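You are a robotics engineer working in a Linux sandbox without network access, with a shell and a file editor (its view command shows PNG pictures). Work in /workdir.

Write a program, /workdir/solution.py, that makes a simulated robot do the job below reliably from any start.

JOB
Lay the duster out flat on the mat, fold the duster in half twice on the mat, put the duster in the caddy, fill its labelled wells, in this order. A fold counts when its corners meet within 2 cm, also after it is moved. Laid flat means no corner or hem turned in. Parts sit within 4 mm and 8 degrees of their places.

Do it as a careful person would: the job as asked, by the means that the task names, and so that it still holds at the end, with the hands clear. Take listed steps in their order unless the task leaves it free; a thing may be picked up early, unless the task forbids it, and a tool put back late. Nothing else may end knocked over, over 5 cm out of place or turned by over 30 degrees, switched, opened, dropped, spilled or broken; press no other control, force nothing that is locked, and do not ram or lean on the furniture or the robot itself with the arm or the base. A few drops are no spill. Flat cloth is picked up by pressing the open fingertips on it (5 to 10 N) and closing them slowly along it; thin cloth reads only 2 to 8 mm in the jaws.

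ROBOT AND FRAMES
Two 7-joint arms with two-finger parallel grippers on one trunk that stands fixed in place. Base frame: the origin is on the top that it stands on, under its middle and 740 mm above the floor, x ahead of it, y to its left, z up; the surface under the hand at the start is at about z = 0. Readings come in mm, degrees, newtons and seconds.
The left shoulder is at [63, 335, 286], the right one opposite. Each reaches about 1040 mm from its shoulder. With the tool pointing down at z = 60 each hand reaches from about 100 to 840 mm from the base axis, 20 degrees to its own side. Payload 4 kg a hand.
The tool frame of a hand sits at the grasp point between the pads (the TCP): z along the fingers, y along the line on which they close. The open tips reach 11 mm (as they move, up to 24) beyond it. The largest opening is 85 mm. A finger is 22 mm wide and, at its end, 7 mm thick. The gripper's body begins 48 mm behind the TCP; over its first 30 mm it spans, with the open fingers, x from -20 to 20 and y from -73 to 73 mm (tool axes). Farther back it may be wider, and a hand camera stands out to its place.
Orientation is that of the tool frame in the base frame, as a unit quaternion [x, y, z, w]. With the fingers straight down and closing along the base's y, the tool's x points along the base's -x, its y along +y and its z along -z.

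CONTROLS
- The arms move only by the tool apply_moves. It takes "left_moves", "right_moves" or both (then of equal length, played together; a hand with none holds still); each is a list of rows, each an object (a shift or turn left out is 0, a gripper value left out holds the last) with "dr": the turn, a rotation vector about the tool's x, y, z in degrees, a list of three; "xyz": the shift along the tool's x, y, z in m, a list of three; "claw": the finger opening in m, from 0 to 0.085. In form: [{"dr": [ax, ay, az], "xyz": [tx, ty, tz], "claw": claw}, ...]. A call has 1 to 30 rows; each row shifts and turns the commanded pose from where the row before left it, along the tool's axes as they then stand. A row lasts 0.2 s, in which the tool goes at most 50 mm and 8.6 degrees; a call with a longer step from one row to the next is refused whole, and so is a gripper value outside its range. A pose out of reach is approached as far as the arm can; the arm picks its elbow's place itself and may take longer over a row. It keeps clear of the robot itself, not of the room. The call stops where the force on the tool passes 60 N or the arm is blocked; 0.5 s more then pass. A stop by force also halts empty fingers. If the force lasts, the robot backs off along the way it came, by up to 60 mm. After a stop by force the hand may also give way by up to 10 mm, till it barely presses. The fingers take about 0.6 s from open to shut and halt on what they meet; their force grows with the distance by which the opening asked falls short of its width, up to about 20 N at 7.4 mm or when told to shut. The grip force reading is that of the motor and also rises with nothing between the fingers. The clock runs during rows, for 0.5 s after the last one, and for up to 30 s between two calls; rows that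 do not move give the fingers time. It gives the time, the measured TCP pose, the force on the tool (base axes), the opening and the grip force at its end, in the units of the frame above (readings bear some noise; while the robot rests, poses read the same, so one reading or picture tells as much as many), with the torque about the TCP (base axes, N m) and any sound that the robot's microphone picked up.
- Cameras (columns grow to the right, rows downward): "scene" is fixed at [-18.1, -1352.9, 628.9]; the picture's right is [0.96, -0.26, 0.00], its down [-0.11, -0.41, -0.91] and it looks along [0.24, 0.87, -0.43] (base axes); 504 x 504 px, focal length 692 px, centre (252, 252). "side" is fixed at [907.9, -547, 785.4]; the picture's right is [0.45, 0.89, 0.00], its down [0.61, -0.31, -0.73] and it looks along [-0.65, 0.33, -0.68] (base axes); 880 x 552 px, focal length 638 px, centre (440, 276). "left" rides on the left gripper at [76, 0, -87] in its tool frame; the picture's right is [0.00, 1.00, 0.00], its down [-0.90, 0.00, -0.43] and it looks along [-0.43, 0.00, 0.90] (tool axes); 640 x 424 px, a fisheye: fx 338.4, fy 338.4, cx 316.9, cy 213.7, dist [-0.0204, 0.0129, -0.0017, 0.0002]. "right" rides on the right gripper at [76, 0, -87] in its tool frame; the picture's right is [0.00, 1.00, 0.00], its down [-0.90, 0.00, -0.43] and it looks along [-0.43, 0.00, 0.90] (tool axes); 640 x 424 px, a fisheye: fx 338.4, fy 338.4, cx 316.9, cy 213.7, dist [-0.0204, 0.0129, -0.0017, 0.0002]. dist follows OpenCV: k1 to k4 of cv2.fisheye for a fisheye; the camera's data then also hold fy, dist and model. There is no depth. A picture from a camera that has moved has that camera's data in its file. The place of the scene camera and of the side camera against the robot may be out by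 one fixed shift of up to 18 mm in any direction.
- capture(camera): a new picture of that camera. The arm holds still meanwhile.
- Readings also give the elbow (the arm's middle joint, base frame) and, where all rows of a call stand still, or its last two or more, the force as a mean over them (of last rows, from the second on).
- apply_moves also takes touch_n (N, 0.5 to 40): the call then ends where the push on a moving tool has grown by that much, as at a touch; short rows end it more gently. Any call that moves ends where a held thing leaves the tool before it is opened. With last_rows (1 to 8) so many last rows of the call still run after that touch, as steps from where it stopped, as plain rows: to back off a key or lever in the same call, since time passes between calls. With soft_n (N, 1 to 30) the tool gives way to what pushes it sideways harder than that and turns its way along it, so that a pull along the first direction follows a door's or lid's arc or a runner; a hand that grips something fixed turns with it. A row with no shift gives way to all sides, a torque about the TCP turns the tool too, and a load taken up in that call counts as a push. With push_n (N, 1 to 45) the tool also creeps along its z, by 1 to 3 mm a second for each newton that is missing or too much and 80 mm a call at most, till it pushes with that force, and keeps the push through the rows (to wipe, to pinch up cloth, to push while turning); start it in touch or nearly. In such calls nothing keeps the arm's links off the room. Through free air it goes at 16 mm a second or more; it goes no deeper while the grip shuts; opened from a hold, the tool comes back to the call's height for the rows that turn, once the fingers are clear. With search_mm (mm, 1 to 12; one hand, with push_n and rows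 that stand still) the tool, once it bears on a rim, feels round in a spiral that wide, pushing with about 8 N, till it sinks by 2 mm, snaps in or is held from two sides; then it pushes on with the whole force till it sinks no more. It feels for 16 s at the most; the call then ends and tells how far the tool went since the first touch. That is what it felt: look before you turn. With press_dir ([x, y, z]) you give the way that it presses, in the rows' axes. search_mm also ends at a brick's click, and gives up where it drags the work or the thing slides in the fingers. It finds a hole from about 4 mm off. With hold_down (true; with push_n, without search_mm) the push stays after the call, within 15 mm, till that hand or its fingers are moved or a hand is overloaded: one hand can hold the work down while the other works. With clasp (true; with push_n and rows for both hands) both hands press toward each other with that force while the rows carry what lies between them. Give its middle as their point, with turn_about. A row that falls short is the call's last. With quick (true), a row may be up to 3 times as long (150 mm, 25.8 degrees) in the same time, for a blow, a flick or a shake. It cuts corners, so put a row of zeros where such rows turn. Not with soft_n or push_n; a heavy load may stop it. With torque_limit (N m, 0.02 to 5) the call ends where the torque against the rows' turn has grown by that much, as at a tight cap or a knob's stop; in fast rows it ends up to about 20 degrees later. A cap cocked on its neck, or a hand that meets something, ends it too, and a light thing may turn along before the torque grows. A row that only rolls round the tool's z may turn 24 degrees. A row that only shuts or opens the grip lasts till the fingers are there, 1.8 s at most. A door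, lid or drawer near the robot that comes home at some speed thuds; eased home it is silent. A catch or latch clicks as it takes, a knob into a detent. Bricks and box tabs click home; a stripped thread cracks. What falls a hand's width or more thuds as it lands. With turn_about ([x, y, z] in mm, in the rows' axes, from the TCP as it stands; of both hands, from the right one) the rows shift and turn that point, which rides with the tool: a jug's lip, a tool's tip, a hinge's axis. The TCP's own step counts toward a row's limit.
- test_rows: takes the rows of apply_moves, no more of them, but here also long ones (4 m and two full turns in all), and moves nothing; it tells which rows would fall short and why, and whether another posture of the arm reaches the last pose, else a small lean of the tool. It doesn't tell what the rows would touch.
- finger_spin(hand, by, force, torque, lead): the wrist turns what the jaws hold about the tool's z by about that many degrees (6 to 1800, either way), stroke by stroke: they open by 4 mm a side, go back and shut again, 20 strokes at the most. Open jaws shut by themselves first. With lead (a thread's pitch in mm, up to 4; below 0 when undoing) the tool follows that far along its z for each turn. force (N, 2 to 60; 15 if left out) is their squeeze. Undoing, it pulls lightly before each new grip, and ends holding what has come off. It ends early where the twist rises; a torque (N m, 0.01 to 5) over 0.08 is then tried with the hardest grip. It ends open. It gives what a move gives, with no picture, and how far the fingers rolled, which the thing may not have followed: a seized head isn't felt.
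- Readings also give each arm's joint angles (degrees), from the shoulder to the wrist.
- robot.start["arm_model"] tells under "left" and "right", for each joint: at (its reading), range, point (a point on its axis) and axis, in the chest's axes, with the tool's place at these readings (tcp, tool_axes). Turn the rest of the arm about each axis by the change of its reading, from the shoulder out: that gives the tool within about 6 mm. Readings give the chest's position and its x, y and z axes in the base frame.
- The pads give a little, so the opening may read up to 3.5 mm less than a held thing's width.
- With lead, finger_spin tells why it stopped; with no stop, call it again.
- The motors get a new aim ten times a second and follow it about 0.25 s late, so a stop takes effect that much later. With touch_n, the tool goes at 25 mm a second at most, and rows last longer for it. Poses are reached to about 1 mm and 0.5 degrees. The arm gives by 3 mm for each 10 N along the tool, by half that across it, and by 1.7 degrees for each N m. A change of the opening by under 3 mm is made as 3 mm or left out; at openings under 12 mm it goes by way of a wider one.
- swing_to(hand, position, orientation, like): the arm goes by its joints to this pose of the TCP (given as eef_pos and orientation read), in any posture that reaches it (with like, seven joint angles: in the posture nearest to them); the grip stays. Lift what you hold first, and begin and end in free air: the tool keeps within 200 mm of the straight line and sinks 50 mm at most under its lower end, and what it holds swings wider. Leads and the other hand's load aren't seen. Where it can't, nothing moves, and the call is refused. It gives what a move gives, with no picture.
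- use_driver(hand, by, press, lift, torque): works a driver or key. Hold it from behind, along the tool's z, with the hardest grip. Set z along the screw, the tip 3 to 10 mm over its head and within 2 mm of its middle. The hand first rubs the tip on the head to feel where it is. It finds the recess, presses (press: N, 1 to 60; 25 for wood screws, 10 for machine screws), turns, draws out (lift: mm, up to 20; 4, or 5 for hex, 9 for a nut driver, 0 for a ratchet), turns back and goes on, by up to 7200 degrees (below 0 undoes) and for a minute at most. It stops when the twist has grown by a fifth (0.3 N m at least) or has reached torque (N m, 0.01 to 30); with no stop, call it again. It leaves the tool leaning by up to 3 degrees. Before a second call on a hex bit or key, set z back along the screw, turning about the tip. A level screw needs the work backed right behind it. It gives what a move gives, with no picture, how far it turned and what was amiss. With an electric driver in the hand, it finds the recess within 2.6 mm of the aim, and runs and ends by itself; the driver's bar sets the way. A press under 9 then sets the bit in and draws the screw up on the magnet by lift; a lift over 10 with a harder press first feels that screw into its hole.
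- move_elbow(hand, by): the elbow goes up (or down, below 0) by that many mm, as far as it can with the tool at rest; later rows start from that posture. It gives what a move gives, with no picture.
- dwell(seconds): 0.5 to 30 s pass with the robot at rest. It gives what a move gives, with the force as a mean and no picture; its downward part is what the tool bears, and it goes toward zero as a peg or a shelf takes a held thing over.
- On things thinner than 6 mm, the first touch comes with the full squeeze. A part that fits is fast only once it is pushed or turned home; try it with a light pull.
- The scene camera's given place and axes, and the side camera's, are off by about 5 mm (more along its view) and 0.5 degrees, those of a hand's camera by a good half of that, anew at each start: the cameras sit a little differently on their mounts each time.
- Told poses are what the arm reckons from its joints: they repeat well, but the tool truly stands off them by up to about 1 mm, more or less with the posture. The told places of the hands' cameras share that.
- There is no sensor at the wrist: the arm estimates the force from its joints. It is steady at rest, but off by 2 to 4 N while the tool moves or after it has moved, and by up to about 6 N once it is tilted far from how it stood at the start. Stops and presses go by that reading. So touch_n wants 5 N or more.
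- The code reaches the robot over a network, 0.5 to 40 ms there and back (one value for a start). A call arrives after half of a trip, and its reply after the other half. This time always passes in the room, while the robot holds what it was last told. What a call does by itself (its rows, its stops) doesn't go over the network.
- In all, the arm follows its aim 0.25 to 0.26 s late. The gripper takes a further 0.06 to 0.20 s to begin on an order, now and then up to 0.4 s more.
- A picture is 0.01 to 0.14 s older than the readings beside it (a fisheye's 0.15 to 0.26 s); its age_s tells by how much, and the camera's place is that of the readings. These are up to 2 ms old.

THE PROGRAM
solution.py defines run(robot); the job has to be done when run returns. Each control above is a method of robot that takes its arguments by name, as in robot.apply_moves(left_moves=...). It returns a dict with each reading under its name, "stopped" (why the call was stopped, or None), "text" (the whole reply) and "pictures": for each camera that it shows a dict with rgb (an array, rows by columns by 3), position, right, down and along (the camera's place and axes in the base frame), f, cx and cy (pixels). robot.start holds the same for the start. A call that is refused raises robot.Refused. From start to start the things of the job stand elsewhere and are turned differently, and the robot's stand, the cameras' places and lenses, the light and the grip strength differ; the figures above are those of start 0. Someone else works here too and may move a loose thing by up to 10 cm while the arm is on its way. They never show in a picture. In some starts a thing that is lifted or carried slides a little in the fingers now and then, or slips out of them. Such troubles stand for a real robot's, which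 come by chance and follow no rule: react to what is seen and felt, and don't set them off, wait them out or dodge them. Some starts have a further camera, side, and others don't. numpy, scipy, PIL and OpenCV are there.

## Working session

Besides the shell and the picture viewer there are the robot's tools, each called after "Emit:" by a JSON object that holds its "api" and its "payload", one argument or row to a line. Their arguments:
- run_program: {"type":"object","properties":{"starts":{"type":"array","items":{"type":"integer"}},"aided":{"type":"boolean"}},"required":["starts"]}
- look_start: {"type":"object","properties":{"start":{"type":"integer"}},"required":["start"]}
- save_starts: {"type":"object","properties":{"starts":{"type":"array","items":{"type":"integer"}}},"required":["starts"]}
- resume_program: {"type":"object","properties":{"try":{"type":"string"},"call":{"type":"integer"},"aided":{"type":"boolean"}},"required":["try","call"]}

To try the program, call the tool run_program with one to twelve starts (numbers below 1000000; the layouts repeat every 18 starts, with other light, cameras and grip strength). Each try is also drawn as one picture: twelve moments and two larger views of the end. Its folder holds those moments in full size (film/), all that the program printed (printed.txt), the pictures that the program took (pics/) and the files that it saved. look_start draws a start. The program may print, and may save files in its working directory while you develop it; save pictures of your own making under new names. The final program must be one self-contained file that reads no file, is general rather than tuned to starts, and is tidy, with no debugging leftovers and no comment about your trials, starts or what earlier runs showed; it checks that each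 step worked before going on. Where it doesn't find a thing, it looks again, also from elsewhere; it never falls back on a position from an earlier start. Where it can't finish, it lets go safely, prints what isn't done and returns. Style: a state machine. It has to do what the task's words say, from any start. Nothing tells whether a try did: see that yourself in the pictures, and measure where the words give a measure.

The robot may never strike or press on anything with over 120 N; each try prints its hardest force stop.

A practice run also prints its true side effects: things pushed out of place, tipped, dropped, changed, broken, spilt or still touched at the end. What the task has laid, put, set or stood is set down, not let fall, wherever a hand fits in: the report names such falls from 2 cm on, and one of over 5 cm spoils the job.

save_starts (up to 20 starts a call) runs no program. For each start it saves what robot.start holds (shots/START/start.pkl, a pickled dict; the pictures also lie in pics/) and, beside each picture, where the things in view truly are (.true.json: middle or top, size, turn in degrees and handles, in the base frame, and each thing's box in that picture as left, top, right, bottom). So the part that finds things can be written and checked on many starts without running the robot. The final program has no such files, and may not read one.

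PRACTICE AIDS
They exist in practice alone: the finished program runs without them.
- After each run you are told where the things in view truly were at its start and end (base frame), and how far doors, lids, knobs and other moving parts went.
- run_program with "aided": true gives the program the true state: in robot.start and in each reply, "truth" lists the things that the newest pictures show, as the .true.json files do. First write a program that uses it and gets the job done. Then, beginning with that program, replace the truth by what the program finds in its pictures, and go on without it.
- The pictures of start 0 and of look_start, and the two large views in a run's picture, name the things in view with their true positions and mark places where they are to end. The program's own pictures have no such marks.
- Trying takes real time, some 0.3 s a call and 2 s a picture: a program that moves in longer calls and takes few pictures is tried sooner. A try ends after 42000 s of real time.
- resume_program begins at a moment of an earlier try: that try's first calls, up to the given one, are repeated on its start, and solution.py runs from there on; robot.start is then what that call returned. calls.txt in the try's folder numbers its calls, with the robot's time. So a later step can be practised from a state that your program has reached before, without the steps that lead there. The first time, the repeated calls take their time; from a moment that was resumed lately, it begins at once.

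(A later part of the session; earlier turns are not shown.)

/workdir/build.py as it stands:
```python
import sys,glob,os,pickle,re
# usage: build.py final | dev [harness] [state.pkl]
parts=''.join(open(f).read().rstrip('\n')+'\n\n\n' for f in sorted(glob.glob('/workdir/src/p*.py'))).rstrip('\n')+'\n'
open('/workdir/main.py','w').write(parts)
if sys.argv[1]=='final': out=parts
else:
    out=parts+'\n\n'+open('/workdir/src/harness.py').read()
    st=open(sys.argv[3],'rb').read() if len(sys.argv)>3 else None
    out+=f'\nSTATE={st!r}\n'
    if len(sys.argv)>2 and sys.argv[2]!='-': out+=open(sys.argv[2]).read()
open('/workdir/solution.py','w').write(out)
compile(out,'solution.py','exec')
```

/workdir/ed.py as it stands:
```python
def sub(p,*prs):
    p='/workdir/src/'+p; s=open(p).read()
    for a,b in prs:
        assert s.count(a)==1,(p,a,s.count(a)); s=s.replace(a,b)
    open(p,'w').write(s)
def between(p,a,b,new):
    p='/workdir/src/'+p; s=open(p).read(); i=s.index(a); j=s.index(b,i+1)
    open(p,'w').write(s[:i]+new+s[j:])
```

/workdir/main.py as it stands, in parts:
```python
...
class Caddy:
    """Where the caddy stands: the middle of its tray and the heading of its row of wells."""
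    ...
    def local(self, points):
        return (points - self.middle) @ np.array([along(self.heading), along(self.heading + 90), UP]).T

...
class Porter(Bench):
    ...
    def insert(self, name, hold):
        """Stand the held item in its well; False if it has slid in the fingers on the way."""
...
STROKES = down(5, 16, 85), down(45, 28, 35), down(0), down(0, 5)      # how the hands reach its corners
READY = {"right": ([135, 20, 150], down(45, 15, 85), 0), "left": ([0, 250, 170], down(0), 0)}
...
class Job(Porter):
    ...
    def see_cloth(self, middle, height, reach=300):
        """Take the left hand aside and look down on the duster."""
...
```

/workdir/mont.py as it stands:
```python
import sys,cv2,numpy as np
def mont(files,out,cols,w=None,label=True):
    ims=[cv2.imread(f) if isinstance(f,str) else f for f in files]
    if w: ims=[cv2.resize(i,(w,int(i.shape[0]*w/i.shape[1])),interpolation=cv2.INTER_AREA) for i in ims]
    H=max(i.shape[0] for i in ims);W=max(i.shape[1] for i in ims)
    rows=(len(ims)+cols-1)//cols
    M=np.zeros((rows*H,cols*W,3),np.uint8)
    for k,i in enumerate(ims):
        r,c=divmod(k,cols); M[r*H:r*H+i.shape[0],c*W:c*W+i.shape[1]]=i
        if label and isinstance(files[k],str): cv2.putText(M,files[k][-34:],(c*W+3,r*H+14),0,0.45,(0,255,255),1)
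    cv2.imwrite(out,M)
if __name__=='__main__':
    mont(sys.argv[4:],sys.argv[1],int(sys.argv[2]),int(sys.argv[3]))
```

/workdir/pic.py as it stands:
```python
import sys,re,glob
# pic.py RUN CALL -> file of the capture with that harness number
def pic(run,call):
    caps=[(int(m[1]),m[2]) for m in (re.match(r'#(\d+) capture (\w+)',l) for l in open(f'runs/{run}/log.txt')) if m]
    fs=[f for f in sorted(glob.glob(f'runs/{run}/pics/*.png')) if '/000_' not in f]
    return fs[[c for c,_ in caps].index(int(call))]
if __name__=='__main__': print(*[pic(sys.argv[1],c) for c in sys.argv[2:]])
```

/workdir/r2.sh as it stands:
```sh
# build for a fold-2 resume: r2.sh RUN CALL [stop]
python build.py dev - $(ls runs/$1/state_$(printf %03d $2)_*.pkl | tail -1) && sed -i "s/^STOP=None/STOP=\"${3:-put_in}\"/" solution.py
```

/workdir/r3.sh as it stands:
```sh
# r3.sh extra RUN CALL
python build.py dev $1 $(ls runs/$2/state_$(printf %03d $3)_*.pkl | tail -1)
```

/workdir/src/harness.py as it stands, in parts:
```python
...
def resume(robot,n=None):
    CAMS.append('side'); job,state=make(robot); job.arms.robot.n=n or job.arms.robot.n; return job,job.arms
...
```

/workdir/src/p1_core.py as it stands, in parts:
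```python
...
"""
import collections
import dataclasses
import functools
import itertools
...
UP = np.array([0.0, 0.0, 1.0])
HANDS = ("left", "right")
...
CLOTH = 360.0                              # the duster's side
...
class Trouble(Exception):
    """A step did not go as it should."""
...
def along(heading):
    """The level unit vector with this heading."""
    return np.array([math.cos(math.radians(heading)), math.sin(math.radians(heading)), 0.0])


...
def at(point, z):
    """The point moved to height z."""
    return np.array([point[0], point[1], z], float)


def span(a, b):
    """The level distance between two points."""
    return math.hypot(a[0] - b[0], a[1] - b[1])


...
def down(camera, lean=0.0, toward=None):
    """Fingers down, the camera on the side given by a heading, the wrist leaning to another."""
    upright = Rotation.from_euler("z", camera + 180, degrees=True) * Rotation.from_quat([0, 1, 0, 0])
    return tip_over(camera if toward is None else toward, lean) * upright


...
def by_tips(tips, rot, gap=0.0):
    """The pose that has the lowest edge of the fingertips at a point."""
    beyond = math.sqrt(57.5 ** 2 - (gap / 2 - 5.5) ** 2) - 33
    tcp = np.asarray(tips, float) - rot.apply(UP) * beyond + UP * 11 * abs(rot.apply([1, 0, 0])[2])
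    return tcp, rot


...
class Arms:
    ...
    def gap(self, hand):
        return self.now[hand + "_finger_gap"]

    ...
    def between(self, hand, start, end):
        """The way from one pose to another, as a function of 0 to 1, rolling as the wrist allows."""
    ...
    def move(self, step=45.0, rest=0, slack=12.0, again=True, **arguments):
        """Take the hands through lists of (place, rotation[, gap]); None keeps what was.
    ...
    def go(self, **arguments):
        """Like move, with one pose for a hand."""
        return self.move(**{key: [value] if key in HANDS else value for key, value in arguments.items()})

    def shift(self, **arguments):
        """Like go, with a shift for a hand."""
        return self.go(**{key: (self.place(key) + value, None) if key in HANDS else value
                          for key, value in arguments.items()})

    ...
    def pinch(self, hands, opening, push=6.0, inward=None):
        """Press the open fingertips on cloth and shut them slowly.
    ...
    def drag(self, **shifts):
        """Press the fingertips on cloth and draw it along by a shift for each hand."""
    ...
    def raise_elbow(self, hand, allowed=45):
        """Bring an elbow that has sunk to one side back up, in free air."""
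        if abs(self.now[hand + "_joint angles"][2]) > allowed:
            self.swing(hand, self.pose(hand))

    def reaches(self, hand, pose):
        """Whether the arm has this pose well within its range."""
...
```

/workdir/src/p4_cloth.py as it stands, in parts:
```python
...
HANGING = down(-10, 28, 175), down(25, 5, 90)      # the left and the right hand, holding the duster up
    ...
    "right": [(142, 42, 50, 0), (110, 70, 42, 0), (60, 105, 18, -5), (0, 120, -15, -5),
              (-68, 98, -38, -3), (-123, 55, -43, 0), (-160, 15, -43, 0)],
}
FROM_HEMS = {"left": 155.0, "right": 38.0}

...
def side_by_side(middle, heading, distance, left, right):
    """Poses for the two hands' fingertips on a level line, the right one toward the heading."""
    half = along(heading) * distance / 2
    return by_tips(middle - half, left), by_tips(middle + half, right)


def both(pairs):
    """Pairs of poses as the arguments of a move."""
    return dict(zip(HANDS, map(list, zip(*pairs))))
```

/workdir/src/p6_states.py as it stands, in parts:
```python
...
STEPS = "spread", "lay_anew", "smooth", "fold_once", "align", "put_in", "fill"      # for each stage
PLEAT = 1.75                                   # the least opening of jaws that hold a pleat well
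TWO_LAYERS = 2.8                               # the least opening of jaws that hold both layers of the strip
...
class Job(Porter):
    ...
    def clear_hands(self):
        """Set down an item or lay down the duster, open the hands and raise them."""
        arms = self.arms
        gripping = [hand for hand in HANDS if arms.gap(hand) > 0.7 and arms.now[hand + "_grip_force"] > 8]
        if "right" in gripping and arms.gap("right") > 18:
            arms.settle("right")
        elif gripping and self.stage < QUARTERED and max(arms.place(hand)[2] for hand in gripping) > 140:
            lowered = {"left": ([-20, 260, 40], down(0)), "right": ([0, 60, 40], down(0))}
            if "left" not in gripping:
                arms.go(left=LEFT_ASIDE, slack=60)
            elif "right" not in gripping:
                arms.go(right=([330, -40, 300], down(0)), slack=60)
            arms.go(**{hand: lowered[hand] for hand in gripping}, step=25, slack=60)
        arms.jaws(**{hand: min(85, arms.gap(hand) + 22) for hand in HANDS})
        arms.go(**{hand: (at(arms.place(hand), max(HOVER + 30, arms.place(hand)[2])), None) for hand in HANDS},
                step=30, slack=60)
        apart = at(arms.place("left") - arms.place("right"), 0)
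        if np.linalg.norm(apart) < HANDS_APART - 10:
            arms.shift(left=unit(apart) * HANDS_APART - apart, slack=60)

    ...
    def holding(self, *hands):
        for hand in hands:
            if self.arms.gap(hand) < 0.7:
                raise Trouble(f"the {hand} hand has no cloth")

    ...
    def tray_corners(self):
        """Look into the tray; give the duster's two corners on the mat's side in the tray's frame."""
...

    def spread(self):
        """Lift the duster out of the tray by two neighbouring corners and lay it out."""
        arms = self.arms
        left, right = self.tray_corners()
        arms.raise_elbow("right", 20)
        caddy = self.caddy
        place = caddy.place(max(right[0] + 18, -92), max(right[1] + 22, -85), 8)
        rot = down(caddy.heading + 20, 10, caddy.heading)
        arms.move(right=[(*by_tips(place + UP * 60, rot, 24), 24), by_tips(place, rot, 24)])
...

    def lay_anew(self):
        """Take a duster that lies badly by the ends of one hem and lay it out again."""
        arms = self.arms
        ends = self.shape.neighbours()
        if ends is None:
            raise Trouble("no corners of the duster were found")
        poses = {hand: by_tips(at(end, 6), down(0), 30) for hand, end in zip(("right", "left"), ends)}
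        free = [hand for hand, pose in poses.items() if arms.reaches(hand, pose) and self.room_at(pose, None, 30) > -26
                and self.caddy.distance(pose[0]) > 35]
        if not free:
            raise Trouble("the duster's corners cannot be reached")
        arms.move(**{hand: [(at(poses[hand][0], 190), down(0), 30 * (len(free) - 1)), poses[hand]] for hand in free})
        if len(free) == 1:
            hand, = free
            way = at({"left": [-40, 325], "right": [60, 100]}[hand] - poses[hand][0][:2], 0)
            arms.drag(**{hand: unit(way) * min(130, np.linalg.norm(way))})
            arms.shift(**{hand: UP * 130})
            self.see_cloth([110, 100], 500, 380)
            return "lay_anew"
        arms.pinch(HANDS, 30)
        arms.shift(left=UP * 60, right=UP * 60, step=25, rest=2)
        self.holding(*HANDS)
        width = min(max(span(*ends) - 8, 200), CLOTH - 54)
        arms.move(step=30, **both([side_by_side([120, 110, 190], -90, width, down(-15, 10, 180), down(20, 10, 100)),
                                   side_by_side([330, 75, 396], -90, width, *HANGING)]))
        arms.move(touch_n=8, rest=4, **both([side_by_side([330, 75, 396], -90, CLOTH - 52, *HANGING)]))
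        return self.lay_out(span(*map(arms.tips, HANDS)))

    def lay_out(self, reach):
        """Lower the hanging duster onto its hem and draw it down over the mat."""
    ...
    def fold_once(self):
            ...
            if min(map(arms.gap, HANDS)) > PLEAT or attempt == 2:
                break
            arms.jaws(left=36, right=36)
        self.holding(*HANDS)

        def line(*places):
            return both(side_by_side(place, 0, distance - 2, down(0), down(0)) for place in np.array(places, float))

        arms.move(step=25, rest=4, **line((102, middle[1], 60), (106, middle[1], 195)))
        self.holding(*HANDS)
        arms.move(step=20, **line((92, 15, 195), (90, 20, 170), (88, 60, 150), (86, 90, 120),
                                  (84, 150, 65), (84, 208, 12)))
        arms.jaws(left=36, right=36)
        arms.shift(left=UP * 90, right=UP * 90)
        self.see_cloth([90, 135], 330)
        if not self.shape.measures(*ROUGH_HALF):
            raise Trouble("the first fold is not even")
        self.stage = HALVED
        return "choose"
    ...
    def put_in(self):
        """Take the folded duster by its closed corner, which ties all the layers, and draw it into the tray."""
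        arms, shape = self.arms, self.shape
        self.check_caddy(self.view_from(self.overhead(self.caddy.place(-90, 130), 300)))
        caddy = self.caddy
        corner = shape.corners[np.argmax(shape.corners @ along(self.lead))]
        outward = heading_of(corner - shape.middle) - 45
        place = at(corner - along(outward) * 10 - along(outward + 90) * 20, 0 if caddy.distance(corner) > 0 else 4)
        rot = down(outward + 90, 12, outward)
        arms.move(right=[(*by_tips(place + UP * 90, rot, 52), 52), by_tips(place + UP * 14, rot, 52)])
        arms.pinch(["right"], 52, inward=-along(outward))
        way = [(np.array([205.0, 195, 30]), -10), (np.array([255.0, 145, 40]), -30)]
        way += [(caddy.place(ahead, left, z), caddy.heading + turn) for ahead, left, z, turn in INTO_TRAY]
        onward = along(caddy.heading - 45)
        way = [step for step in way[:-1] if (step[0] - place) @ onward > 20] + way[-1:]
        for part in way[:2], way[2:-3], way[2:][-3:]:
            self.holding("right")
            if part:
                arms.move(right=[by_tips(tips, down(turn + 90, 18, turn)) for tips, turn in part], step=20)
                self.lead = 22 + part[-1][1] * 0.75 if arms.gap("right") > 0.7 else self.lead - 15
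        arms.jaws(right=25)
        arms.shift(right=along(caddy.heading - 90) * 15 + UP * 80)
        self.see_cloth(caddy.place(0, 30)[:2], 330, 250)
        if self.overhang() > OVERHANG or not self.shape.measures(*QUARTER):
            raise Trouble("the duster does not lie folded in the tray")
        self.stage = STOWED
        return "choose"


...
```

```bash
cd /workdir && python - <<'E'
from ed import *
sub('p4_cloth.py',('(-160, 15, -43, 0)','(-164, 15, -43, 0)'),('{"left": 155.0, "right": 38.0}','{"left": 152.0, "right": 35.0}'))
sub('p1_core.py',('import collections\n','import collections\nimport contextlib\n'))
between('p6_states.py','    def spread(self):','    def lay_anew(self):','''    def tray_grips(self):
        """For each hand, a corner of the duster in the tray, the place to pinch it at, the rotation and the opening."""
        left, right = self.tray_corners()
        caddy = self.caddy
        place = caddy.place(max(right[0] + 18, -92), max(right[1] + 22, -85), 8)
        grips = {"right": (right, place, down(caddy.heading + 20, 10, caddy.heading), 24)}
        for lean in range(14, 36, 4):
            rot = down(caddy.heading, -lean)
            off_wall = 2 + 11 / math.cos(math.radians(lean)) + 22 * math.tan(math.radians(lean))
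            place = caddy.place(max(left[0] + 12, off_wall - Caddy.TRAY), min(left[1] - 22, 80), 8)
            if self.arms.reaches("left", (at(place, 100), rot)):
                break
        return {**grips, "left": (left, place, rot, 38)}

    def take_corners(self):
        """Pinch and raise two neighbouring corners of the duster in the tray; give the length of hem between the hands."""
        arms, grips = self.arms, self.tray_grips()
        arms.raise_elbow("right", 20)
        empty, insets = list(grips), {}
        for deeper in (0, 6, 12, 3):
            for hand in empty:
                corner, place, rot, opening = grips[hand]
                place = place + along(self.caddy.heading) * deeper
                way = [(*by_tips(place + UP * 60, rot, opening), opening), by_tips(place, rot, opening)]
                if span(arms.place(hand), place) > 100 and hand == "left":
                    way.insert(0, (place + [-110, 50, 200], rot, opening))
                arms.move(**{hand: way})
                arms.pinch([hand], opening, 7)
                insets[hand] = abs(self.caddy.local(place)[1] - corner[1])
            with contextlib.suppress(Trouble):
                arms.shift(left=UP * 75, right=UP * 75, step=25, rest=2)
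            empty = [hand for hand in grips if arms.gap(hand) < NO_CLOTH]
            if not empty:
                return CLOTH - 28 - sum(insets.values())
            arms.go(**{hand: by_tips(place + UP * (60 if hand in empty else 4), rot)
                       for hand, (_, place, rot, _) in grips.items()}, step=25)
        raise Trouble("the duster's corners could not be pinched")

    def spread(self):
        """Lift the duster out of the tray by two neighbouring corners and lay it out."""
        arms, reach = self.arms, self.take_corners()
        level = (arms.place("left") + arms.place("right"))[1] / 2
        arms.move(step=30, rest=5, **both([
            side_by_side([370, 0.7 * level + 15, 206], -90, 220, down(0, -22), down(20, 10, 0)),
            side_by_side([345, 0.3 * level + 50, 336], -90, reach - 25, down(0, -26), down(22)),
            side_by_side([330, 75, 396], -90, reach - 4, *HANGING)]))
        return self.lay_out(reach)

''')
sub('p6_states.py',('PLEAT = 1.75  ','NO_CLOTH = 0.7                                 # jaws that are shut farther than this are empty\nPLEAT = 1.75  '),
('arms.gap(hand) > 0.7 and','arms.gap(hand) > NO_CLOTH and'),('self.arms.gap(hand) < 0.7','self.arms.gap(hand) < NO_CLOTH'),('arms.gap("right") > 0.7 else','arms.gap("right") > NO_CLOTH else'))
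E
grep -n "^==" runs/144_start36/log.txt runs/144_start35/log.txt runs/144_start38/log.txt | cut -c1-100; sed -n '/== fold_once/,/== fold_twice/p' runs/144_start36/log.txt | cut -c1-190
```

```text
runs/144_start36/log.txt:1:== survey after call 0 rt=0 cpu=0
runs/144_start36/log.txt:38:== park after call 12 rt=23 cpu=5
runs/144_start36/log.txt:66:== park after call 25 rt=41 cpu=5
runs/144_start36/log.txt:95:== park after call 38 rt=60 cpu=6
runs/144_start36/log.txt:124:== park after call 51 rt=81 cpu=7
runs/144_start36/log.txt:153:== spread after call 64 rt=105 cpu=8
runs/144_start36/log.txt:200:== smooth after call 78 rt=362 cpu=8
runs/144_start36/log.txt:251:== fold_once after call 93 rt=412 cpu=8
runs/144_start36/log.txt:284:== align after call 103 rt=508 cpu=9
runs/144_start36/log.txt:285:== fold_twice after call 103 rt=508 cpu=9
runs/144_start36/log.txt:348:== put_in after call 124 rt=648 cpu=9
runs/144_start36/log.txt:380:== recover after call 136 rt=704 cpu=9
runs/144_start36/log.txt:417:== lay_anew after call 150 rt=721 cpu=12
runs/144_start36/log.txt:424:== end rt=722
runs/144_start35/log.txt:1:== survey after call 0 rt=0 cpu=0
runs/144_start35/log.txt:38:== park after call 12 rt=28 cpu=5
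runs/144_start35/log.txt:66:== park after call 25 rt=45 cpu=5
runs/144_start35/log.txt:95:== park after call 38 rt=63 cpu=6
runs/144_start35/log.txt:124:== park after call 51 rt=84 cpu=7
runs/144_start35/log.txt:153:== spread after call 64 rt=106 cpu=8
runs/144_start35/log.txt:177:== recover after call 71 rt=287 cpu=8
runs/144_start35/log.txt:211:== spread after call 82 rt=313 cpu=11
runs/144_start35/log.txt:224:== recover after call 86 rt=396 cpu=11
runs/144_start35/log.txt:257:== spread after call 97 rt=423 cpu=14
runs/144_start35/log.txt:280:== recover after call 104 rt=505 cpu=14
runs/144_start35/log.txt:313:== spread after call 115 rt=524 cpu=17
runs/144_start35/log.txt:364:== recover after call 131 rt=640 cpu=18
runs/144_start35/log.txt:401:== lay_anew after call 145 rt=658 cpu=21
runs/144_start35/log.txt:408:== end rt=659
runs/144_start38/log.txt:1:== survey after call 0 rt=0 cpu=0
runs/144_start38/log.txt:38:== park after call 12 rt=28 cpu=5
runs/144_start38/log.txt:66:== park after call 25 rt=45 cpu=5
runs/144_start38/log.txt:86:== recover after call 33 rt=56 cpu=6
runs/144_start38/log.txt:117:== park after call 43 rt=76 cpu=9
runs/144_start38/log.txt:145:== park after call 56 rt=98 cpu=10
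runs/144_start38/log.txt:174:== park after call 69 rt=122 cpu=11
runs/144_start38/log.txt:176:== recover after call 69 rt=123 cpu=11
runs/144_start38/log.txt:208:== park after call 80 rt=145 cpu=14
runs/144_start38/log.txt:210:== recover after call 80 rt=146 cpu=14
runs/144_start38/log.txt:240:== park after call 90 rt=165 cpu=17
runs/144_start38/log.txt:242:== recover after call 90 rt=165 cpu=18
runs/144_start38/log.txt:272:== park after call 100 rt=184 cpu=21
runs/144_start38/log.txt:274:== recover after call 100 rt=184 cpu=21
runs/144_start38/log.txt:304:== park after call 110 rt=204 cpu=25
runs/144_start38/log.txt:306:== recover after call 110 rt=204 cpu=25
runs/144_start38/log.txt:336:== park after call 120 rt=224 cpu=28
runs/144_start38/log.txt:338:== recover after call 120 rt=224 cpu=28
runs/144_start38/log.txt:368:== park after call 130 rt=243 cpu=31
runs/144_start38/log.txt:370:== recover after call 130 rt=243 cpu=32
runs/144_start38/log.txt:400:== park after call 140 rt=261 cpu=35
runs/144_start38/log.txt:402:== recover after call 140 rt=262 cpu=35
runs/144_start38/log.txt:432:== park after call 150 rt=281 cpu=38
runs/144_start38/log.txt:434:== recover after call 150 rt=281 cpu=39
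runs/144_start38/log.txt:464:== park after call 160 rt=300 cpu=42
runs/144_start38/log.txt:466:== recover after call 160 rt=301 cpu=42
runs/144_start38/log.txt:496:== park after call 170 rt=320 cpu=45
runs/144_start38/log.txt:498:== recover after call 170 rt=321 cpu=46
runs/144_start38/log.txt:528:== park after call 180 rt=340 cpu=49
runs/144_start38/log.txt:530:== recover after call 180 rt=341 cpu=49
runs/144_start38/log.txt:560:== park after call 190 rt=360 cpu=53
runs/144_start38/log.txt:562:== recover after call 190 rt=361 cpu=53
runs/144_start38/log.txt:592:== park after call 200 rt=380 cpu=56
runs/144_start38/log.txt:594:== recover after call 200 rt=380 cpu=57
runs/144_start38/log.txt:624:== park after call 210 rt=398 cpu=60
runs/144_start38/log.txt:626:== recover after call 210 rt=398 cpu=60
runs/144_start38/log.txt:656:== park after call 220 rt=417 cpu=63
runs/144_start38/log.txt:658:== recover after call 220 rt=417 cpu=64
runs/144_start38/log.txt:688:== park after call 230 rt=433 cpu=66
runs/144_start38/log.txt:690:== recover after call 230 rt=433 cpu=67
runs/144_start38/log.txt:720:== park after call 240 rt=450 cpu=70
runs/144_start38/log.txt:722:== recover after call 240 rt=450 cpu=70
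runs/144_start38/log.txt:752:== park after call 250 rt=466 cpu=73
runs/144_start38/log.txt:754:== recover after call 250 rt=466 cpu=74
runs/144_start38/log.txt:784:== park after call 260 rt=481 cpu=77
runs/144_start38/log.txt:786:== recover after call 260 rt=482 cpu=77
runs/144_start38/log.txt:816:== park after call 270 rt=496 cpu=80
runs/144_start38/log.txt:818:== recover after call 270 rt=496 cpu=80
runs/144_start38/log.txt:848:== park after call 280 rt=511 cpu=83
runs/144_start38/log.txt:850:== recover after call 280 rt=512 cpu=84
runs/144_start38/log.txt:880:== park after call 290 rt=527 cpu=87
runs/144_start38/log.txt:882:== recover after call 290 rt=528 cpu=87
runs/144_start38/log.txt:912:== park after call 300 rt=542 cpu=90
runs/144_start38/log.txt:914:== recover after call 300 rt=543 cpu=90
runs/144_start38/log.txt:944:== park after call 310 rt=557 cpu=93
runs/144_start38/log.txt:952:== end rt=558
== fold_once after call 93 rt=412 cpu=8
#94 t=190.7 ap l [-55.7 103.7 191. ] F=[ 0.3 -1.1  1. ] gap=35.7 J=[ 58  13 -20 116   6  52 -36] 
#94 t=190.7 ap r [228.2  43.3 169.2] F=[-0.3  0.3  0.2] gap=35.9 J=[  4   7 -19 129   3  45 -70] 
     > left joints allow a turn about the tool's z of: [290.0, -150.0] right joints allow a turn about the tool's z of: [110.0, -340.0]
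#95 t=192.2 ap l [-69.1  43.8  28.4] F=[-0.4 -2.3  1.4] gap=35.7 J=[ 77  36 -11 123  16  22 -55] 
#95 t=192.2 ap r [227.4  44.5  30. ] F=[ 1.1  0.9 -0.1] gap=35.9 J=[ 17  30  -6 140  17  10 -84] 
     > left joints allow a turn about the tool's z of: [40.0, -100.0] right joints allow a turn about the tool's z of: [180.0, -330.0]
#96 t=205.1 ap l [-68.5  43.2  27.8] F=[ 0.  -1.3  6.3] gap=2.7 J=[ 77  36 -10 124  16  22 -55] 
#96 t=205.1 ap r [227.   45.   27.5] F=[-0.1  1.1  5.9] gap=2.1 J=[ 18  31  -4 141  18   8 -84] 
     > left joints allow a turn about the tool's z of: [40.0, -100.0] right joints allow a turn about the tool's z of: [180.0, -330.0]
      own [[-104, -114, 3], [257, -115, 2], [262, 206, 1], [-96, 206, 13]] D 486/486 open 0.92 top 17.0
#97 t=208.2 ap l [-44.8  45.3 218.5] F=[ 0.8 -1.2  1.1] gap=1.7 J=[ 67  16 -19 107   6  59 -43] 
#97 t=208.2 ap r [251.8  44.3 217.5] F=[0.1 0.9 0.3] gap=2.1 J=[ -1   3 -18 122   1  56 -63] 
     > left joints allow a turn about the tool's z of: [280.0, -140.0] right joints allow a turn about the tool's z of: [110.0, -240.0]
      own [[-89, 44, 50], [270, 34, 27], [296, 47, 33], [-59, 50, 20]] D 385/386 open 0.1 top 206.0
#98 t=212.7 ap l [-66.  208.   37.5] F=[ 0.6 -2.   7.1] gap=1.7 J=[ 50  30  -9 136  18  15 -31] 
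#98 t=212.7 ap r [229.3 207.1  36.2] F=[0.6 0.1 0.8] gap=2.1 J=[ 20  39 -14 111  17  32 -91] 
     > left joints allow a turn about the tool's z of: [270.0, -240.0] right joints allow a turn about the tool's z of: [160.0, -310.0]
      own [[-112, 69, 3], [247, 42, 7], [274, 52, 1], [-86, 42, 3]] D 386/386 open 0.53 top 26.0
#99 t=214.9 ap l [-66.3 208.9  38.2] F=[-1.2 -0.6  1.3] gap=36.3 J=[ 50  30  -9 136  18  15 -30] 
#99 t=214.9 ap r [229.5 207.   36.4] F=[0.6 0.4 0.7] gap=35.9 J=[ 20  39 -14 111  17  32 -91] 
     > left joints allow a turn about the tool's z of: [270.0, -240.0] right joints allow a turn about the tool's z of: [160.0, -310.0]
      own [[-113, 68, 3], [247, 42, 7], [274, 52, 1], [-85, 41, 3]] D 387/387 open 0.53 top 25.0
#100 t=215.8 ap l [-66.  207.3 126.3] F=[-0.6 -0.6  1.5] gap=36.3 J=[ 41  15 -20 131   9  35 -22] 
#100 t=215.8 ap r [229.5 206.5 126.2] F=[1.1 0.7 0. ] gap=35.9 J=[ 18  29 -18 107  12  46 -87] 
     > left joints allow a turn about the tool's z of: [280.0, -220.0] right joints allow a turn about the tool's z of: [150.0, -310.0]
      own [[-112, 67, 3], [247, 42, 7], [274, 52, 1], [-85, 41, 3]] D 386/386 open 0.55 top 17.0
#101 t=218.9 ap l [-72.1 269.8 299.9] F=[ 0.1 -0.3  1.2] gap=85.3 J=[ 28  -4 -16 112  -1  72   2] 
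#101 t=218.9 ap r [ 87.4  80.6 228.5] F=[ 0.4  0.8 -1.9] gap=85.3 J=[ 18  -8 -32 130  -4  44  -2] 
     > left joints allow a turn about the tool's z of: [170.0, -180.0] right joints allow a turn about the tool's z of: [230.0, -190.0]
#102 capture right own [[-112, 67, 3], [247, 42, 7], [274, 52, 1], [-85, 41, 3]] D 386/386 open 0.55 top 17.0
#103 t=221.3 sw r [ 87.8  80.9 228.6] F=[ 0.1  0.4 -0.1] gap=85.3 J=[ 50  -7  -4 130   2  44 -11] 
   cloth [[-90, 50], [274, 53], [271, 222], [-92, 219]] sides [364.  169.7 363.3 168.6] area 0.515 blunt [48.1 17.  14.1 19.8]
== align after call 103 rt=508 cpu=9
== fold_twice after call 103 rt=508 cpu=9
```

```bash
cd /workdir && cat > x1.py <<'E'
@guarded
def run(robot):
    job,arms=resume(robot)
    def look(): job.see_cloth([90,135],330)
    # top layer: draw B toward +u
    for (pl,rot,sh) in (([222,60,6],STROKES[1],[22,5,0]),([-70,88,6],STROKES[0],[5,-25,0]),([-70,70,6],STROKES[0],[0,-50,0]),([230,70,6],STROKES[1],[0,-50,0])):
        pose=by_tips(np.array(pl,float),down(30,10,85))
        arms.move(right=[READY['right'],(pose[0]+UP*70,pose[1]),pose])
        arms.drag(right=np.array(sh,float))
        arms.move(right=[(arms.place('right')+UP*80,None),READY['right']])
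        look()
E
sh r3.sh x1.py 144_start36 103
```

```text
(no output)
```

Emit:
{"api": "resume_program", "payload": {
  "try": "144_start36",
  "call": 103,
  "aided": true
}}

```text
start 36: the program ran to its end; ended at 261 s after 20 calls; force stops 0; side effects: none; picture: runs/145_start36/film.png
truly, at the start (base frame, mm): duster middle [408.0, -481.0, 17.0], its own corners [[262.0, -501.0, 12.0], [414.0, -634.0, 5.0], [525.0, -516.0, 5.0], [384.0, -338.0, 5.0]], 34% lying open; mat top [110.0, -103.0, 2.0], turned 45.0 degrees; caddy top [405.0, -480.0, 4.0], turned 48.0 degrees; caddy middle [432.0, -451.0, 13.0], turned -42.0 degrees; tool oil dropper middle [211.0, -404.0, 54.0], turned 60.0 degrees; polish tin middle [324.0, -250.0, 24.0], turned -98.0 degrees; grease stick middle [433.0, -179.0, 40.0], turned -55.0 degrees; round brush middle [310.0, -349.0, 53.0], turned -49.0 degrees; deep twenty-four socket middle [584.0, -682.0, 33.0], turned -57.0 degrees; short thirty-two socket middle [524.0, -744.0, 19.0], turned 151.0 degrees; tall socket extension middle [638.0, -740.0, 63.0], turned -75.0 degrees; spark plug socket middle [641.0, -624.0, 32.0], turned -66.0 degrees; deep eighteen socket middle [576.0, -797.0, 33.0], turned 165.0 degrees; deep twenty-seven socket middle [698.0, -679.0, 33.0], turned -60.0 degrees; drive adaptor middle [705.0, -565.0, 20.0], turned -58.0 degrees; short twenty-four socket middle [756.0, -619.0, 19.0], turned 175.0 degrees
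truly, at the end (base frame, mm): duster middle [237.0, -122.0, 4.0], its own corners [[42.0, -53.0, 3.0], [307.0, -293.0, 4.0], [334.0, -302.0, 1.0], [50.0, -85.0, 3.0]], 55% lying open; mat top [110.0, -103.0, 2.0], turned 45.0 degrees; caddy top [405.0, -481.0, 4.0], turned 48.0 degrees; caddy middle [431.0, -452.0, 13.0], turned -42.0 degrees; tool oil dropper middle [577.0, -128.0, 54.0], turned -90.0 degrees; polish tin middle [680.0, -262.0, 23.0], turned -69.0 degrees; grease stick middle [713.0, -331.0, 40.0], turned -55.0 degrees; round brush middle [629.0, -179.0, 53.0], turned -49.0 degrees
```

```bash
cd /workdir && grep -v "joints allow" runs/145_start36/log.txt | cut -c1-170
```

```text
#104 t=224.3 ap r [219.4  63.1  30.6] F=[-0.1 -0.3  1.4] gap=0.0 J=[ 34  34   8 129  -4  28 -37] 
      own [[-112, 67, 3], [247, 42, 8], [273, 52, 1], [-85, 41, 3]] D 386/386 open 0.55 top 17.0
#105 t=226.5 ap r [241.5  68.   27.9] F=[-2.1 -0.4  5.2] gap=0.0 J=[ 30  35   8 127  -4  28 -35] 
      own [[-92, 55, 3], [269, 47, 6], [295, 59, 1], [-63, 30, 3]] D 387/387 open 0.54 top 17.0
#106 t=228.0 ap r [131.7  17.7 149.4] F=[0.6 0.6 0.9] gap=0.0 J=[ 44  13   2 128  -1  53 -41] 
      own [[-92, 55, 3], [269, 47, 4], [295, 59, 1], [-63, 30, 3]] D 387/387 open 0.54 top 17.0
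#107 t=230.1 ap l [-72.5 269.5 299.8] F=[ 0.  -0.4  1.3] gap=85.3 J=[ 28  -4 -16 112  -1  72   2] 
#107 t=230.1 ap r [ 88.5  80.7 228.1] F=[ 1.1  0.4 -0.3] gap=85.3 J=[ 51  -7  -3 131   2  44 -11] 
#108 capture right own [[-92, 55, 3], [269, 47, 4], [295, 59, 1], [-63, 30, 3]] D 387/387 open 0.54 top 17.0
      true caddy [473.8 -19.8  13. ] tilt 0
      true tool oil dropper [347.9 312.5  54. ] tilt 0
      true polish tin [515.5 290.6  23. ] tilt 0
      true grease stick [587.6 265.2  40. ] tilt 0
      true round brush [420.7 313.2  53. ] tilt 0
   cloth [[-73, 43], [296, 61], [286, 232], [-79, 209]] sides [369.5 170.9 365.9 166.4] area 0.519 blunt [50.3 17.  13.5 19.8]
#109 t=233.7 ap r [-73.3  91.6  30.4] F=[0.7 0.1 1.3] gap=0.0 J=[ 72  38  -2 117  -8  34 -83] 
#110 t=236.0 ap r [-67.9  65.6  29.1] F=[0.1 1.7 2.3] gap=0.0 J=[ 73  36  -3 122  -8  31 -84] 
      own [[-81, 25, 3], [274, 52, 4], [298, 65, 1], [-49, 7, 3]] D 381/381 open 0.54 top 17.0
#111 t=238.2 ap r [132.4  18.2 149.6] F=[ 0.2 -0.1  1.7] gap=0.0 J=[ 44  13   2 128  -1  53 -41] 
      own [[-82, 27, 3], [274, 52, 4], [298, 65, 1], [-49, 7, 3]] D 382/382 open 0.54 top 17.0
#112 t=240.3 ap l [-72.5 269.5 299.7] F=[ 0.5 -0.8  1.7] gap=85.3 J=[ 28  -4 -16 112  -1  72   1] 
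#112 t=240.3 ap r [ 87.5  81.2 227.8] F=[ 0.8 -0.6 -2. ] gap=85.3 J=[ 51  -7  -4 130   3  44 -12] 
#113 capture right own [[-82, 27, 3], [274, 52, 4], [298, 65, 1], [-49, 7, 3]] D 382/382 open 0.54 top 17.0
   cloth [[-77, 28], [299, 66], [279, 235], [-85, 182]] sides [377.5 170.2 366.8 154.2] area 0.516 blunt [45.  16.4 12.8 20. ]
#114 t=243.7 ap r [-73.7  73.8  30.7] F=[0.1 0.4 0.7] gap=0.0 J=[ 74  37  -3 120  -8  32 -84] 
#115 t=246.8 ap r [-72.8  23.8  28.7] F=[0.1 2.1 1.8] gap=0.0 J=[ 77  35  -4 128 -10  26 -86] 
      own [[-71, -23, 3], [277, 62, 4], [300, 79, 1], [-40, -33, 3]] D 385/385 open 0.55 top 17.0
#116 t=248.7 ap r [132.5  18.8 149.3] F=[-1.1 -0.3  1.3] gap=0.0 J=[ 44  14   3 128  -2  53 -40] 
      own [[-71, -22, 3], [277, 62, 4], [300, 79, 1], [-40, -33, 3]] D 385/385 open 0.55 top 17.0
#117 t=250.9 ap l [-72.4 269.5 299.6] F=[-0.4 -2.1  0.2] gap=85.3 J=[ 28  -4 -16 112  -1  72   2] 
#117 t=250.9 ap r [ 86.   80.8 228.2] F=[ 1.3  0.  -1.5] gap=85.3 J=[ 52  -7  -3 130   3  44 -12] 
#118 capture right own [[-71, -22, 3], [277, 62, 4], [300, 79, 1], [-40, -33, 3]] D 385/385 open 0.55 top 17.0
   cloth [[-34, -29], [300, 80], [252, 242], [-97, 133]] sides [351.6 169.1 366.2 174.5] area 0.511 blunt [55.5 16.5 13.  22.4]
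#119 t=253.9 ap r [227.6  73.3  29.8] F=[-0.1  0.4 -0.2] gap=0.0 J=[ 32  35   8 127  -5  29 -36] 
      own [[-71, -22, 3], [277, 64, 4], [300, 81, 1], [-41, -34, 3]] D 385/385 open 0.55 top 17.0
#120 t=257.0 ap r [227.1  23.1  28.7] F=[0.1 0.8 3.3] gap=0.0 J=[ 29  32   8 135  -4  22 -34] 
      own [[-83, -13, 3], [274, 5, 4], [299, 18, 1], [-55, -30, 3]] D 384/384 open 0.55 top 17.0
#121 t=258.5 ap r [132.4  19.1 150.2] F=[ 1.3 -0.3  0.4] gap=0.0 J=[ 44  13   3 128  -1  53 -41] 
#122 t=260.7 ap l [-72.3 269.7 300.3] F=[-0.1 -1.8  1.8] gap=85.3 J=[ 28  -4 -16 111  -1  72   2] 
#122 t=260.7 ap r [ 87.2  81.1 227.1] F=[ 1.1 -0.6 -0.6] gap=85.3 J=[ 51  -7  -3 130   2  44 -11] 
#123 capture right own [[-83, -13, 3], [274, 5, 4], [299, 18, 1], [-55, -30, 3]] D 384/384 open 0.55 top 17.0
   cloth [[-80, -14], [300, 19], [282, 187], [-80, 146]] sides [380.5 168.1 364.3 159.5] area 0.509 blunt [ 7.8 15.  13.  22.8]
```

```bash
cd /workdir && python - <<'E'
from ed import *
sub('p6_states.py',('''        arms.move(step=25, rest=4, **line((102, middle[1], 60), (106, middle[1], 195)))
        self.holding(*HANDS)
''','''        arms.move(step=25, **line((102, middle[1], 60)))
        if min(map(arms.gap, HANDS)) < PLEAT:
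            arms.move(step=15, **line((middle[0], middle[1], 12)))
            raise Trouble("the duster slid in the fingers")
        arms.move(step=25, rest=4, **line((106, middle[1], 195)))
        self.holding(*HANDS)
'''))
E
sh r2.sh 144_start35 64 fold_once
```

```text
(no output)
```

Emit:
{"api": "resume_program", "payload": {
  "try": "144_start35",
  "call": 64,
  "aided": true
}}

```text
start 35: the program ran to its end; ended at 164 s after 26 calls; force stops 0; side effects: none; picture: runs/146_start35/film.png
truly, at the start (base frame, mm): duster middle [392.0, -500.0, 17.0], its own corners [[250.0, -464.0, 12.0], [342.0, -644.0, 5.0], [488.0, -576.0, 5.0], [424.0, -358.0, 5.0]], 35% lying open; mat top [110.0, -103.0, 2.0], turned 45.0 degrees; caddy top [391.0, -498.0, 4.0], turned 26.0 degrees; caddy middle [426.0, -481.0, 13.0], turned -64.0 degrees; tool oil dropper middle [174.0, -446.0, 54.0], turned -126.0 degrees; polish tin middle [429.0, -174.0, 23.0], turned 28.0 degrees; grease stick middle [225.0, -372.0, 40.0], turned 145.0 degrees; round brush middle [353.0, -272.0, 53.0], turned -18.0 degrees; deep twenty-four socket middle [584.0, -682.0, 33.0], turned -57.0 degrees; spark plug socket middle [641.0, -624.0, 32.0], turned -66.0 degrees; short thirty-two socket middle [524.0, -744.0, 19.0], turned 151.0 degrees; tall socket extension middle [638.0, -740.0, 63.0], turned -75.0 degrees; drive adaptor middle [705.0, -565.0, 20.0], turned -58.0 degrees; deep twenty-seven socket middle [698.0, -679.0, 33.0], turned -60.0 degrees; deep eighteen socket middle [576.0, -797.0, 33.0], turned 165.0 degrees; short twenty-four socket middle [756.0, -619.0, 19.0], turned 175.0 degrees
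truly, at the end (base frame, mm): duster middle [206.0, -128.0, 3.0], its own corners [[-50.0, -127.0, 3.0], [200.0, -381.0, 1.0], [453.0, -129.0, 1.0], [199.0, 122.0, 4.0]], 100% lying open; mat top [110.0, -103.0, 2.0], turned 45.0 degrees; caddy top [391.0, -498.0, 4.0], turned 26.0 degrees; caddy middle [426.0, -481.0, 13.0], turned -64.0 degrees; tool oil dropper middle [598.0, -147.0, 54.0], turned -156.0 degrees; polish tin middle [716.0, -333.0, 23.0], turned 28.0 degrees; grease stick middle [647.0, -196.0, 40.0], turned -80.0 degrees; round brush middle [700.0, -247.0, 53.0], turned -33.0 degrees
The job is done.
```

```bash
cd /workdir && grep -v "joints allow" runs/146_start35/log.txt | cut -c1-170 | head -70
```

```text
== spread after call 64 rt=63 cpu=0
#65 t=108.0 ap r [412.  -40.4 198.7] F=[ 1.  -1.  -0.2] gap=85.3 J=[  6   4  16 126   9  41 -45] 
      own [[354, -156, 12], [547, -218, 5], [602, -67, 5], [402, 42, 5]] D 298/298 open 0.35 top 55.0
#66 capture right own [[354, -156, 12], [547, -218, 5], [602, -67, 5], [402, 42, 5]] D 298/298 open 0.35 top 55.0
      true caddy [490.7 -43.8  13. ] tilt 0
      true tool oil dropper [376.2 314.   54. ] tilt 0
      true polish tin [591.1 265.9  23. ] tilt 0
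      true grease stick [445.5 314.   40. ] tilt 0
      true round brush [519.  315.4  53. ] tilt 0
   cloth_tip [405.3  39.8   8. ]
   cloth_tip [ 355.  -157.1    8. ]
#67 t=110.0 ap r [ 383.8 -138.6   32.9] F=[-0.1 -0.3 -1.1] gap=23.5 J=[-38  33   0 132 -10  25   3] 
      own [[357, -158, 9], [547, -218, 5], [602, -67, 5], [402, 42, 5]] D 298/298 open 0.35 top 55.0
#68 t=114.5 ap r [ 384.2 -138.5   31.1] F=[-1.6 -1.3  8.4] gap=2.0 J=[-37  33   0 132 -10  25   3] 
      own [[353, -142, 5], [546, -219, 5], [602, -67, 5], [402, 42, 5]] D 299/299 open 0.35 top 58.0
#69 t=118.2 ap l [407.9  17.3  33.6] F=[ 0.2 -3.  -0.1] gap=38.1 J=[64 70  2 38 -3 54  2] 
      own [[353, -142, 5], [546, -219, 5], [602, -67, 5], [402, 43, 5]] D 299/299 open 0.35 top 58.0
#70 t=122.0 ap l [408.9  15.9  32.4] F=[ 0.6 -0.1  6.8] gap=2.0 J=[64 70  2 38 -3 53  2] 
      own [[353, -142, 5], [547, -218, 5], [601, -66, 5], [408, 30, 5]] D 285/285 open 0.34 top 58.0
#71 t=123.5 ap l [407.3  17.8  99.5] F=[-0.4 -0.8 -0.1] gap=2.0 J=[64 67  2 34 -2 62  1] 
#71 t=123.5 ap r [ 384.  -138.2  103.4] F=[ 1.3  0.  -0.4] gap=2.0 J=[-36  21   3 128  -8  40   0] 
      own [[354, -146, 69], [546, -219, 5], [601, -66, 5], [404, 28, 62]] D 285/291 open 0.35 top 91.0
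#72 t=128.0 ap l [320.2 216.5 422.7] F=[-1.3 -2.8 -1.2] gap=2.0 J=[51 30  4 52 -3 70  7] 
#72 t=128.0 ap r [328.2 -62.2 420.6] F=[-0.1 -0.9 -2.7] gap=2.0 J=[-23  -7 -13  92   2  98 -10] 
      own [[308, -78, 378], [346, -85, 96], [369, 262, 105], [322, 226, 385]] D 347/440 open 0.18 top 413.0
#73 t=131.9 ap l [ 89.5 210.2 170.9] F=[-0.8 -0.2 -0.9] gap=2.0 J=[ 55  20   2 111   1  39   6] 
#73 t=131.9 ap r [ 91.3 -66.7 169.4] F=[ 1.  -1.  -0.6] gap=2.0 J=[ 11  18 -55 131  10  63 -85] 
      own [[75, -96, 133], [284, -93, 1], [276, 264, 1], [81, 224, 135]] D 413/433 open 0.6 top 158.0
#74 t=134.6 ap l [-62.5 195.6  36.7] F=[-2.3  0.5  1.9] gap=2.0 J=[ 49  30  -8 136  -5  13  15] 
#74 t=134.6 ap r [-61.9 -82.   36.7] F=[ 0.4 -1.3 -0.9] gap=2.0 J=[  63   36  -34  139   22   20 -129] 
      own [[-81, -108, 4], [247, -111, 3], [260, 247, 1], [-73, 210, 6]] D 492/492 open 0.92 top 25.0
#75 t=135.9 ap l [-61.7 195.9  36.6] F=[-1.2  0.4  1.5] gap=35.4 J=[ 49  30  -8 136  -5  13  15] 
#75 t=135.9 ap r [-62.1 -82.   36.6] F=[ 1.2 -0.1 -1.9] gap=35.4 J=[  63   36  -34  139   21   20 -129] 
      own [[-87, -110, 3], [247, -111, 3], [260, 247, 1], [-78, 224, 3]] D 497/497 open 0.95 top 25.0
#76 t=137.2 ap l [-51.8 204.5 157.4] F=[-0.1 -0.1  0.7] gap=35.4 J=[ 46  12  -8 126  -5  42  15] 
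#76 t=137.2 ap r [-51.7 -87.3 156. ] F=[ 0.8 -0.1 -1. ] gap=35.4 J=[  37   17  -60  132    3   48 -114] 
      own [[-87, -110, 3], [247, -111, 3], [260, 247, 1], [-84, 233, 3]] D 497/497 open 0.95 top 20.0
#77 t=140.1 ap l [-70.6 272.8 300. ] F=[0.1 0.6 0.2] gap=85.3 J=[ 41  -4  -3 112   0  72   1] 
#77 t=140.1 ap r [ 89.1  -6.5 378.2] F=[ 1.1 -0.8  0.5] gap=85.3 J=[ 45 -27  -7 113  -2  81  -6] 
#78 capture right own [[-87, -110, 3], [247, -111, 3], [260, 247, 1], [-84, 233, 3]] D 497/497 open 0.95 top 20.0
   cloth [[-85, -108], [246, -109], [258, 245], [-82, 232]] sides [330.5 354.5 339.8 339.9] area 0.907 blunt [17.  18.4 18.4 25.5]
== smooth after call 78 rt=152 cpu=1
#79 t=143.5 ap l [-55.1 219.7  30.6] F=[-0.3  0.6 -0.8] gap=0.0 J=[ 52  33  -2 131   1  22 -10] 
#79 t=143.5 ap r [228.3 -89.   32.8] F=[-2.  -3.4  0.4] gap=0.0 J=[ -6  38  -2 136  -3  34   7] 
      own [[-87, -110, 3], [247, -111, 3], [260, 247, 1], [-86, 238, 3]] D 497/497 open 0.95 top 20.0
#80 t=145.8 ap l [-68.2 211.2  27.8] F=[1.5 1.3 4.6] gap=0.0 J=[ 55  33  -2 133   1  19 -12] 
#80 t=145.8 ap r [ 241.7 -112.6   28.5] F=[-2.1 -0.6  4.2] gap=0.0 J=[-10  39   0 137   0  33  10] 
      own [[-96, -130, 3], [261, -131, 3], [260, 226, 1], [-99, 223, 6]] D 505/505 open 1.0 top 10.0
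#81 t=148.5 ap l [ -0.6 252.3 168.5] F=[-1.3  1.   0.2] gap=0.0 J=[ 46  16  -2 117   1  48  -3] 
#81 t=148.5 ap r [133.6  20.2 146.9] F=[-0.3 -0.1 -1.2] gap=0.0 J=[ 33  15 -11 128   2  53 -46] 
      own [[-96, -130, 3], [260, -132, 1], [260, 226, 1], [-99, 221, 4]] D 503/503 open 1.0 top 11.0
#82 t=151.3 ap l [-70.8 272.3 299.4] F=[-1.1  0.2 -0.3] gap=85.3 J=[ 43  -4  -2 112   0  72   1] 
#82 t=151.3 ap r [ 89.2  -7.  378. ] F=[ 0.  -0.3  1.2] gap=84.7 J=[ 43 -27  -8 113  -2  81  -6] 
#83 capture right own [[-96, -130, 3], [260, -132, 1], [260, 226, 1], [-99, 221, 4]] D 503/503 open 1.0 top 11.0
   cloth [[-94, -129], [258, -130], [259, 224], [-96, 219]] sides [351.8 354.  354.6 348.4] area 0.954 blunt [15.6 17.  19.8 14.1]
#84 t=154.8 ap l [-69.7 206.5  31.8] F=[-0.7  0.1 -0.4] gap=0.0 J=[ 55  32  -3 133   2  20 -14] 
#84 t=154.8 ap r [ 241.7 -108.9   33.4] F=[-0.9 -0.9 -1.6] gap=0.0 J=[-10  38  -1 136   1  34   8] 
#85 t=156.3 ap l [-68.9 210.4  27.5] F=[ 0.4 -2.1  3.9] gap=0.0 J=[ 54  33  -3 133   2  19 -13] 
#85 t=156.3 ap r [ 241.3 -111.7   28.6] F=[-0.1  0.1  5.3] gap=0.0 J=[-11  38  -1 137   1  33   9] 
      own [[-96, -130, 3], [262, -132, 4], [261, 224, 1], [-98, 225, 6]] D 506/506 open 1.0 top 10.0
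#86 t=159.0 ap l [  0.2 252.5 168. ] F=[-0.6 -0.1 -1.2] gap=0.0 J=[ 45  16  -3 117   1  48  -4] 
#86 t=159.0 ap r [135.3  20.8 148. ] F=[ 0.5 -0.6 -1. ] gap=0.0 J=[ 30  15 -12 127   2  53 -45] 
      own [[-96, -130, 3], [260, -133, 1], [261, 224, 1], [-96, 222, 4]] D 503/503 open 1.0 top 10.0
#87 t=161.9 ap l [-70.3 272.7 299.9] F=[-1.2 -0.2  0.4] gap=84.7 J=[ 42  -4  -2 112   0  72   1] 
#87 t=161.9 ap r [ 87.6  -6.  378.1] F=[ 0.1 -0.4 -1.5] gap=85.3 J=[ 42 -27  -9 113  -3  81  -5] 
#88 capture right own [[-96, -130, 3], [260, -133, 1], [261, 224, 1], [-96, 222, 4]] D 503/503 open 1.0 top 10.0
   cloth [[-94, -130], [259, -131], [260, 223], [-94, 221]] sides [352.5 354.  353.8 350.5] area 0.957 blunt [15.6 15.6 18.4 14.1]
== fold_once after call 88 rt=179 cpu=1
#89 t=162.8 ap l [-70.4 272.7 299.9] F=[-1.1 -0.3  0.5] gap=84.7 J=[ 42  -4  -2 112   0  72   1] 
#89 t=162.8 ap r [ 87.6  -6.2 378.1] F=[ 0.2 -0.5 -1.4] gap=85.3 J=[ 42 -27  -9 113  -3  81  -5] 
```

```bash
cd /workdir && sed -n '/== park after call 25/,/== park after call 80/p' runs/144_start38/log.txt | grep -v "joints allow" | cut -c1-170 | grep -E "true|lying|standing|==|!!" | head -60; python pic.py 144_start38 73 75 77
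```

```text
== park after call 25 rt=45 cpu=5
      true polish tin [588.3 265.9  23. ] tilt 0
   standing 26 [284.4 -30.1   0. ] 0 0.87
!! TROUBLE a move was stopped: stopped in row 5 (right hand): the held thing left the tool; the commanded pose is now the measured one
== recover after call 33 rt=56 cpu=6
      true round brush [350.  53.  14.] tilt 90
   standing 52 [588.8 266.5   0. ] 0 0.53
   lying 52 [590.2 238.2  26. ] 77 0.62
   standing 30 [ 256.3 -104.     0. ] 0 0.47
   lying 30 [289.9 -85.3  15. ] -153 0.33
   standing 26 [369.5  45.3   0. ] 0 0.27
   lying 26 [335.3   5.   13. ] 71 0.53
   standing 35 [ 313.6 -125.4    0. ] 0 0.34
   lying 35 [ 352.5 -104.4   17.5] -146 0.24
== park after call 43 rt=76 cpu=9
   standing 35 [ 313.3 -125.9    0. ] 0 0.71
      true tool oil dropper [517.6 312.5  72. ] tilt 0
== park after call 56 rt=98 cpu=10
      true tool oil dropper [518.3 313.2  54. ] tilt 0
   standing 30 [ 255.8 -104.3    0. ] 0 0.78
      true grease stick [444.1 312.5  60. ] tilt 0
== park after call 69 rt=122 cpu=11
!! TROUBLE the brush cannot be reached
== recover after call 69 rt=123 cpu=11
      true grease stick [444.1 312.5  40. ] tilt 0
   standing 52 [589.4 266.2   0. ] 0 0.52
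   lying 52 [589.9 237.6  26. ] 75 0.6
   standing 30 [444.8 314.2   0. ] 0 0.56
   lying 30 [448.1 278.7  15. ] 95 0.43
   standing 26 [368.7  45.1   0. ] 0 0.28
   lying 26 [334.9   5.   13. ] 71 0.57
   standing 35 [519.3 314.7   0. ] 0 0.34
   lying 35 [493.9 276.7  17.5] 57 0.31
== park after call 80 rt=145 cpu=14
== park after call 250 rt=466 cpu=73
!! TROUBLE the brush cannot be reached
== recover after call 250 rt=466 cpu=74
   standing 52 [588.8 265.9   0. ] 0 0.52
   lying 52 [590.4 237.7  26. ] 77 0.61
   standing 30 [445.2 313.9   0. ] 0 0.56
   lying 30 [448.  278.4  15. ] 94 0.44
   standing 26 [369.4  45.    0. ] 0 0.28
   lying 26 [335.6   4.4  13. ] 71 0.53
   standing 35 [518.5 314.6   0. ] 0 0.35
   lying 35 [492.6 276.3  17.5] 56 0.31
== park after call 260 rt=481 cpu=77
!! TROUBLE the brush cannot be reached
== recover after call 260 rt=482 cpu=77
   standing 52 [588.7 264.2   0. ] 0 0.52
   lying 52 [590.4 236.   26. ] 77 0.61
   standing 30 [445.5 313.3   0. ] 0 0.58
   lying 30 [448.3 277.6  15. ] 94 0.44
   standing 26 [369.1  44.6   0. ] 0 0.27
   lying 26 [334.3   4.7  13. ] 71 0.51
   standing 35 [518.9 313.2   0. ] 0 0.35
   lying 35 [493.5 274.3  17.5] 57 0.31
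== park after call 270 rt=496 cpu=80
!! TROUBLE the brush cannot be reached
== recover after call 270 rt=496 cpu=80
   standing 52 [589.4 266.    0. ] 0 0.53
runs/144_start38/pics/091_right.png runs/144_start38/pics/093_right.png runs/144_start38/pics/096_right.png
```

```bash
cd /workdir && python mont.py a.png 2 640 runs/144_start38/pics/091_right.png runs/144_start38/pics/093_right.png runs/144_start38/pics/096_right.png
```

```text
(no output)
```

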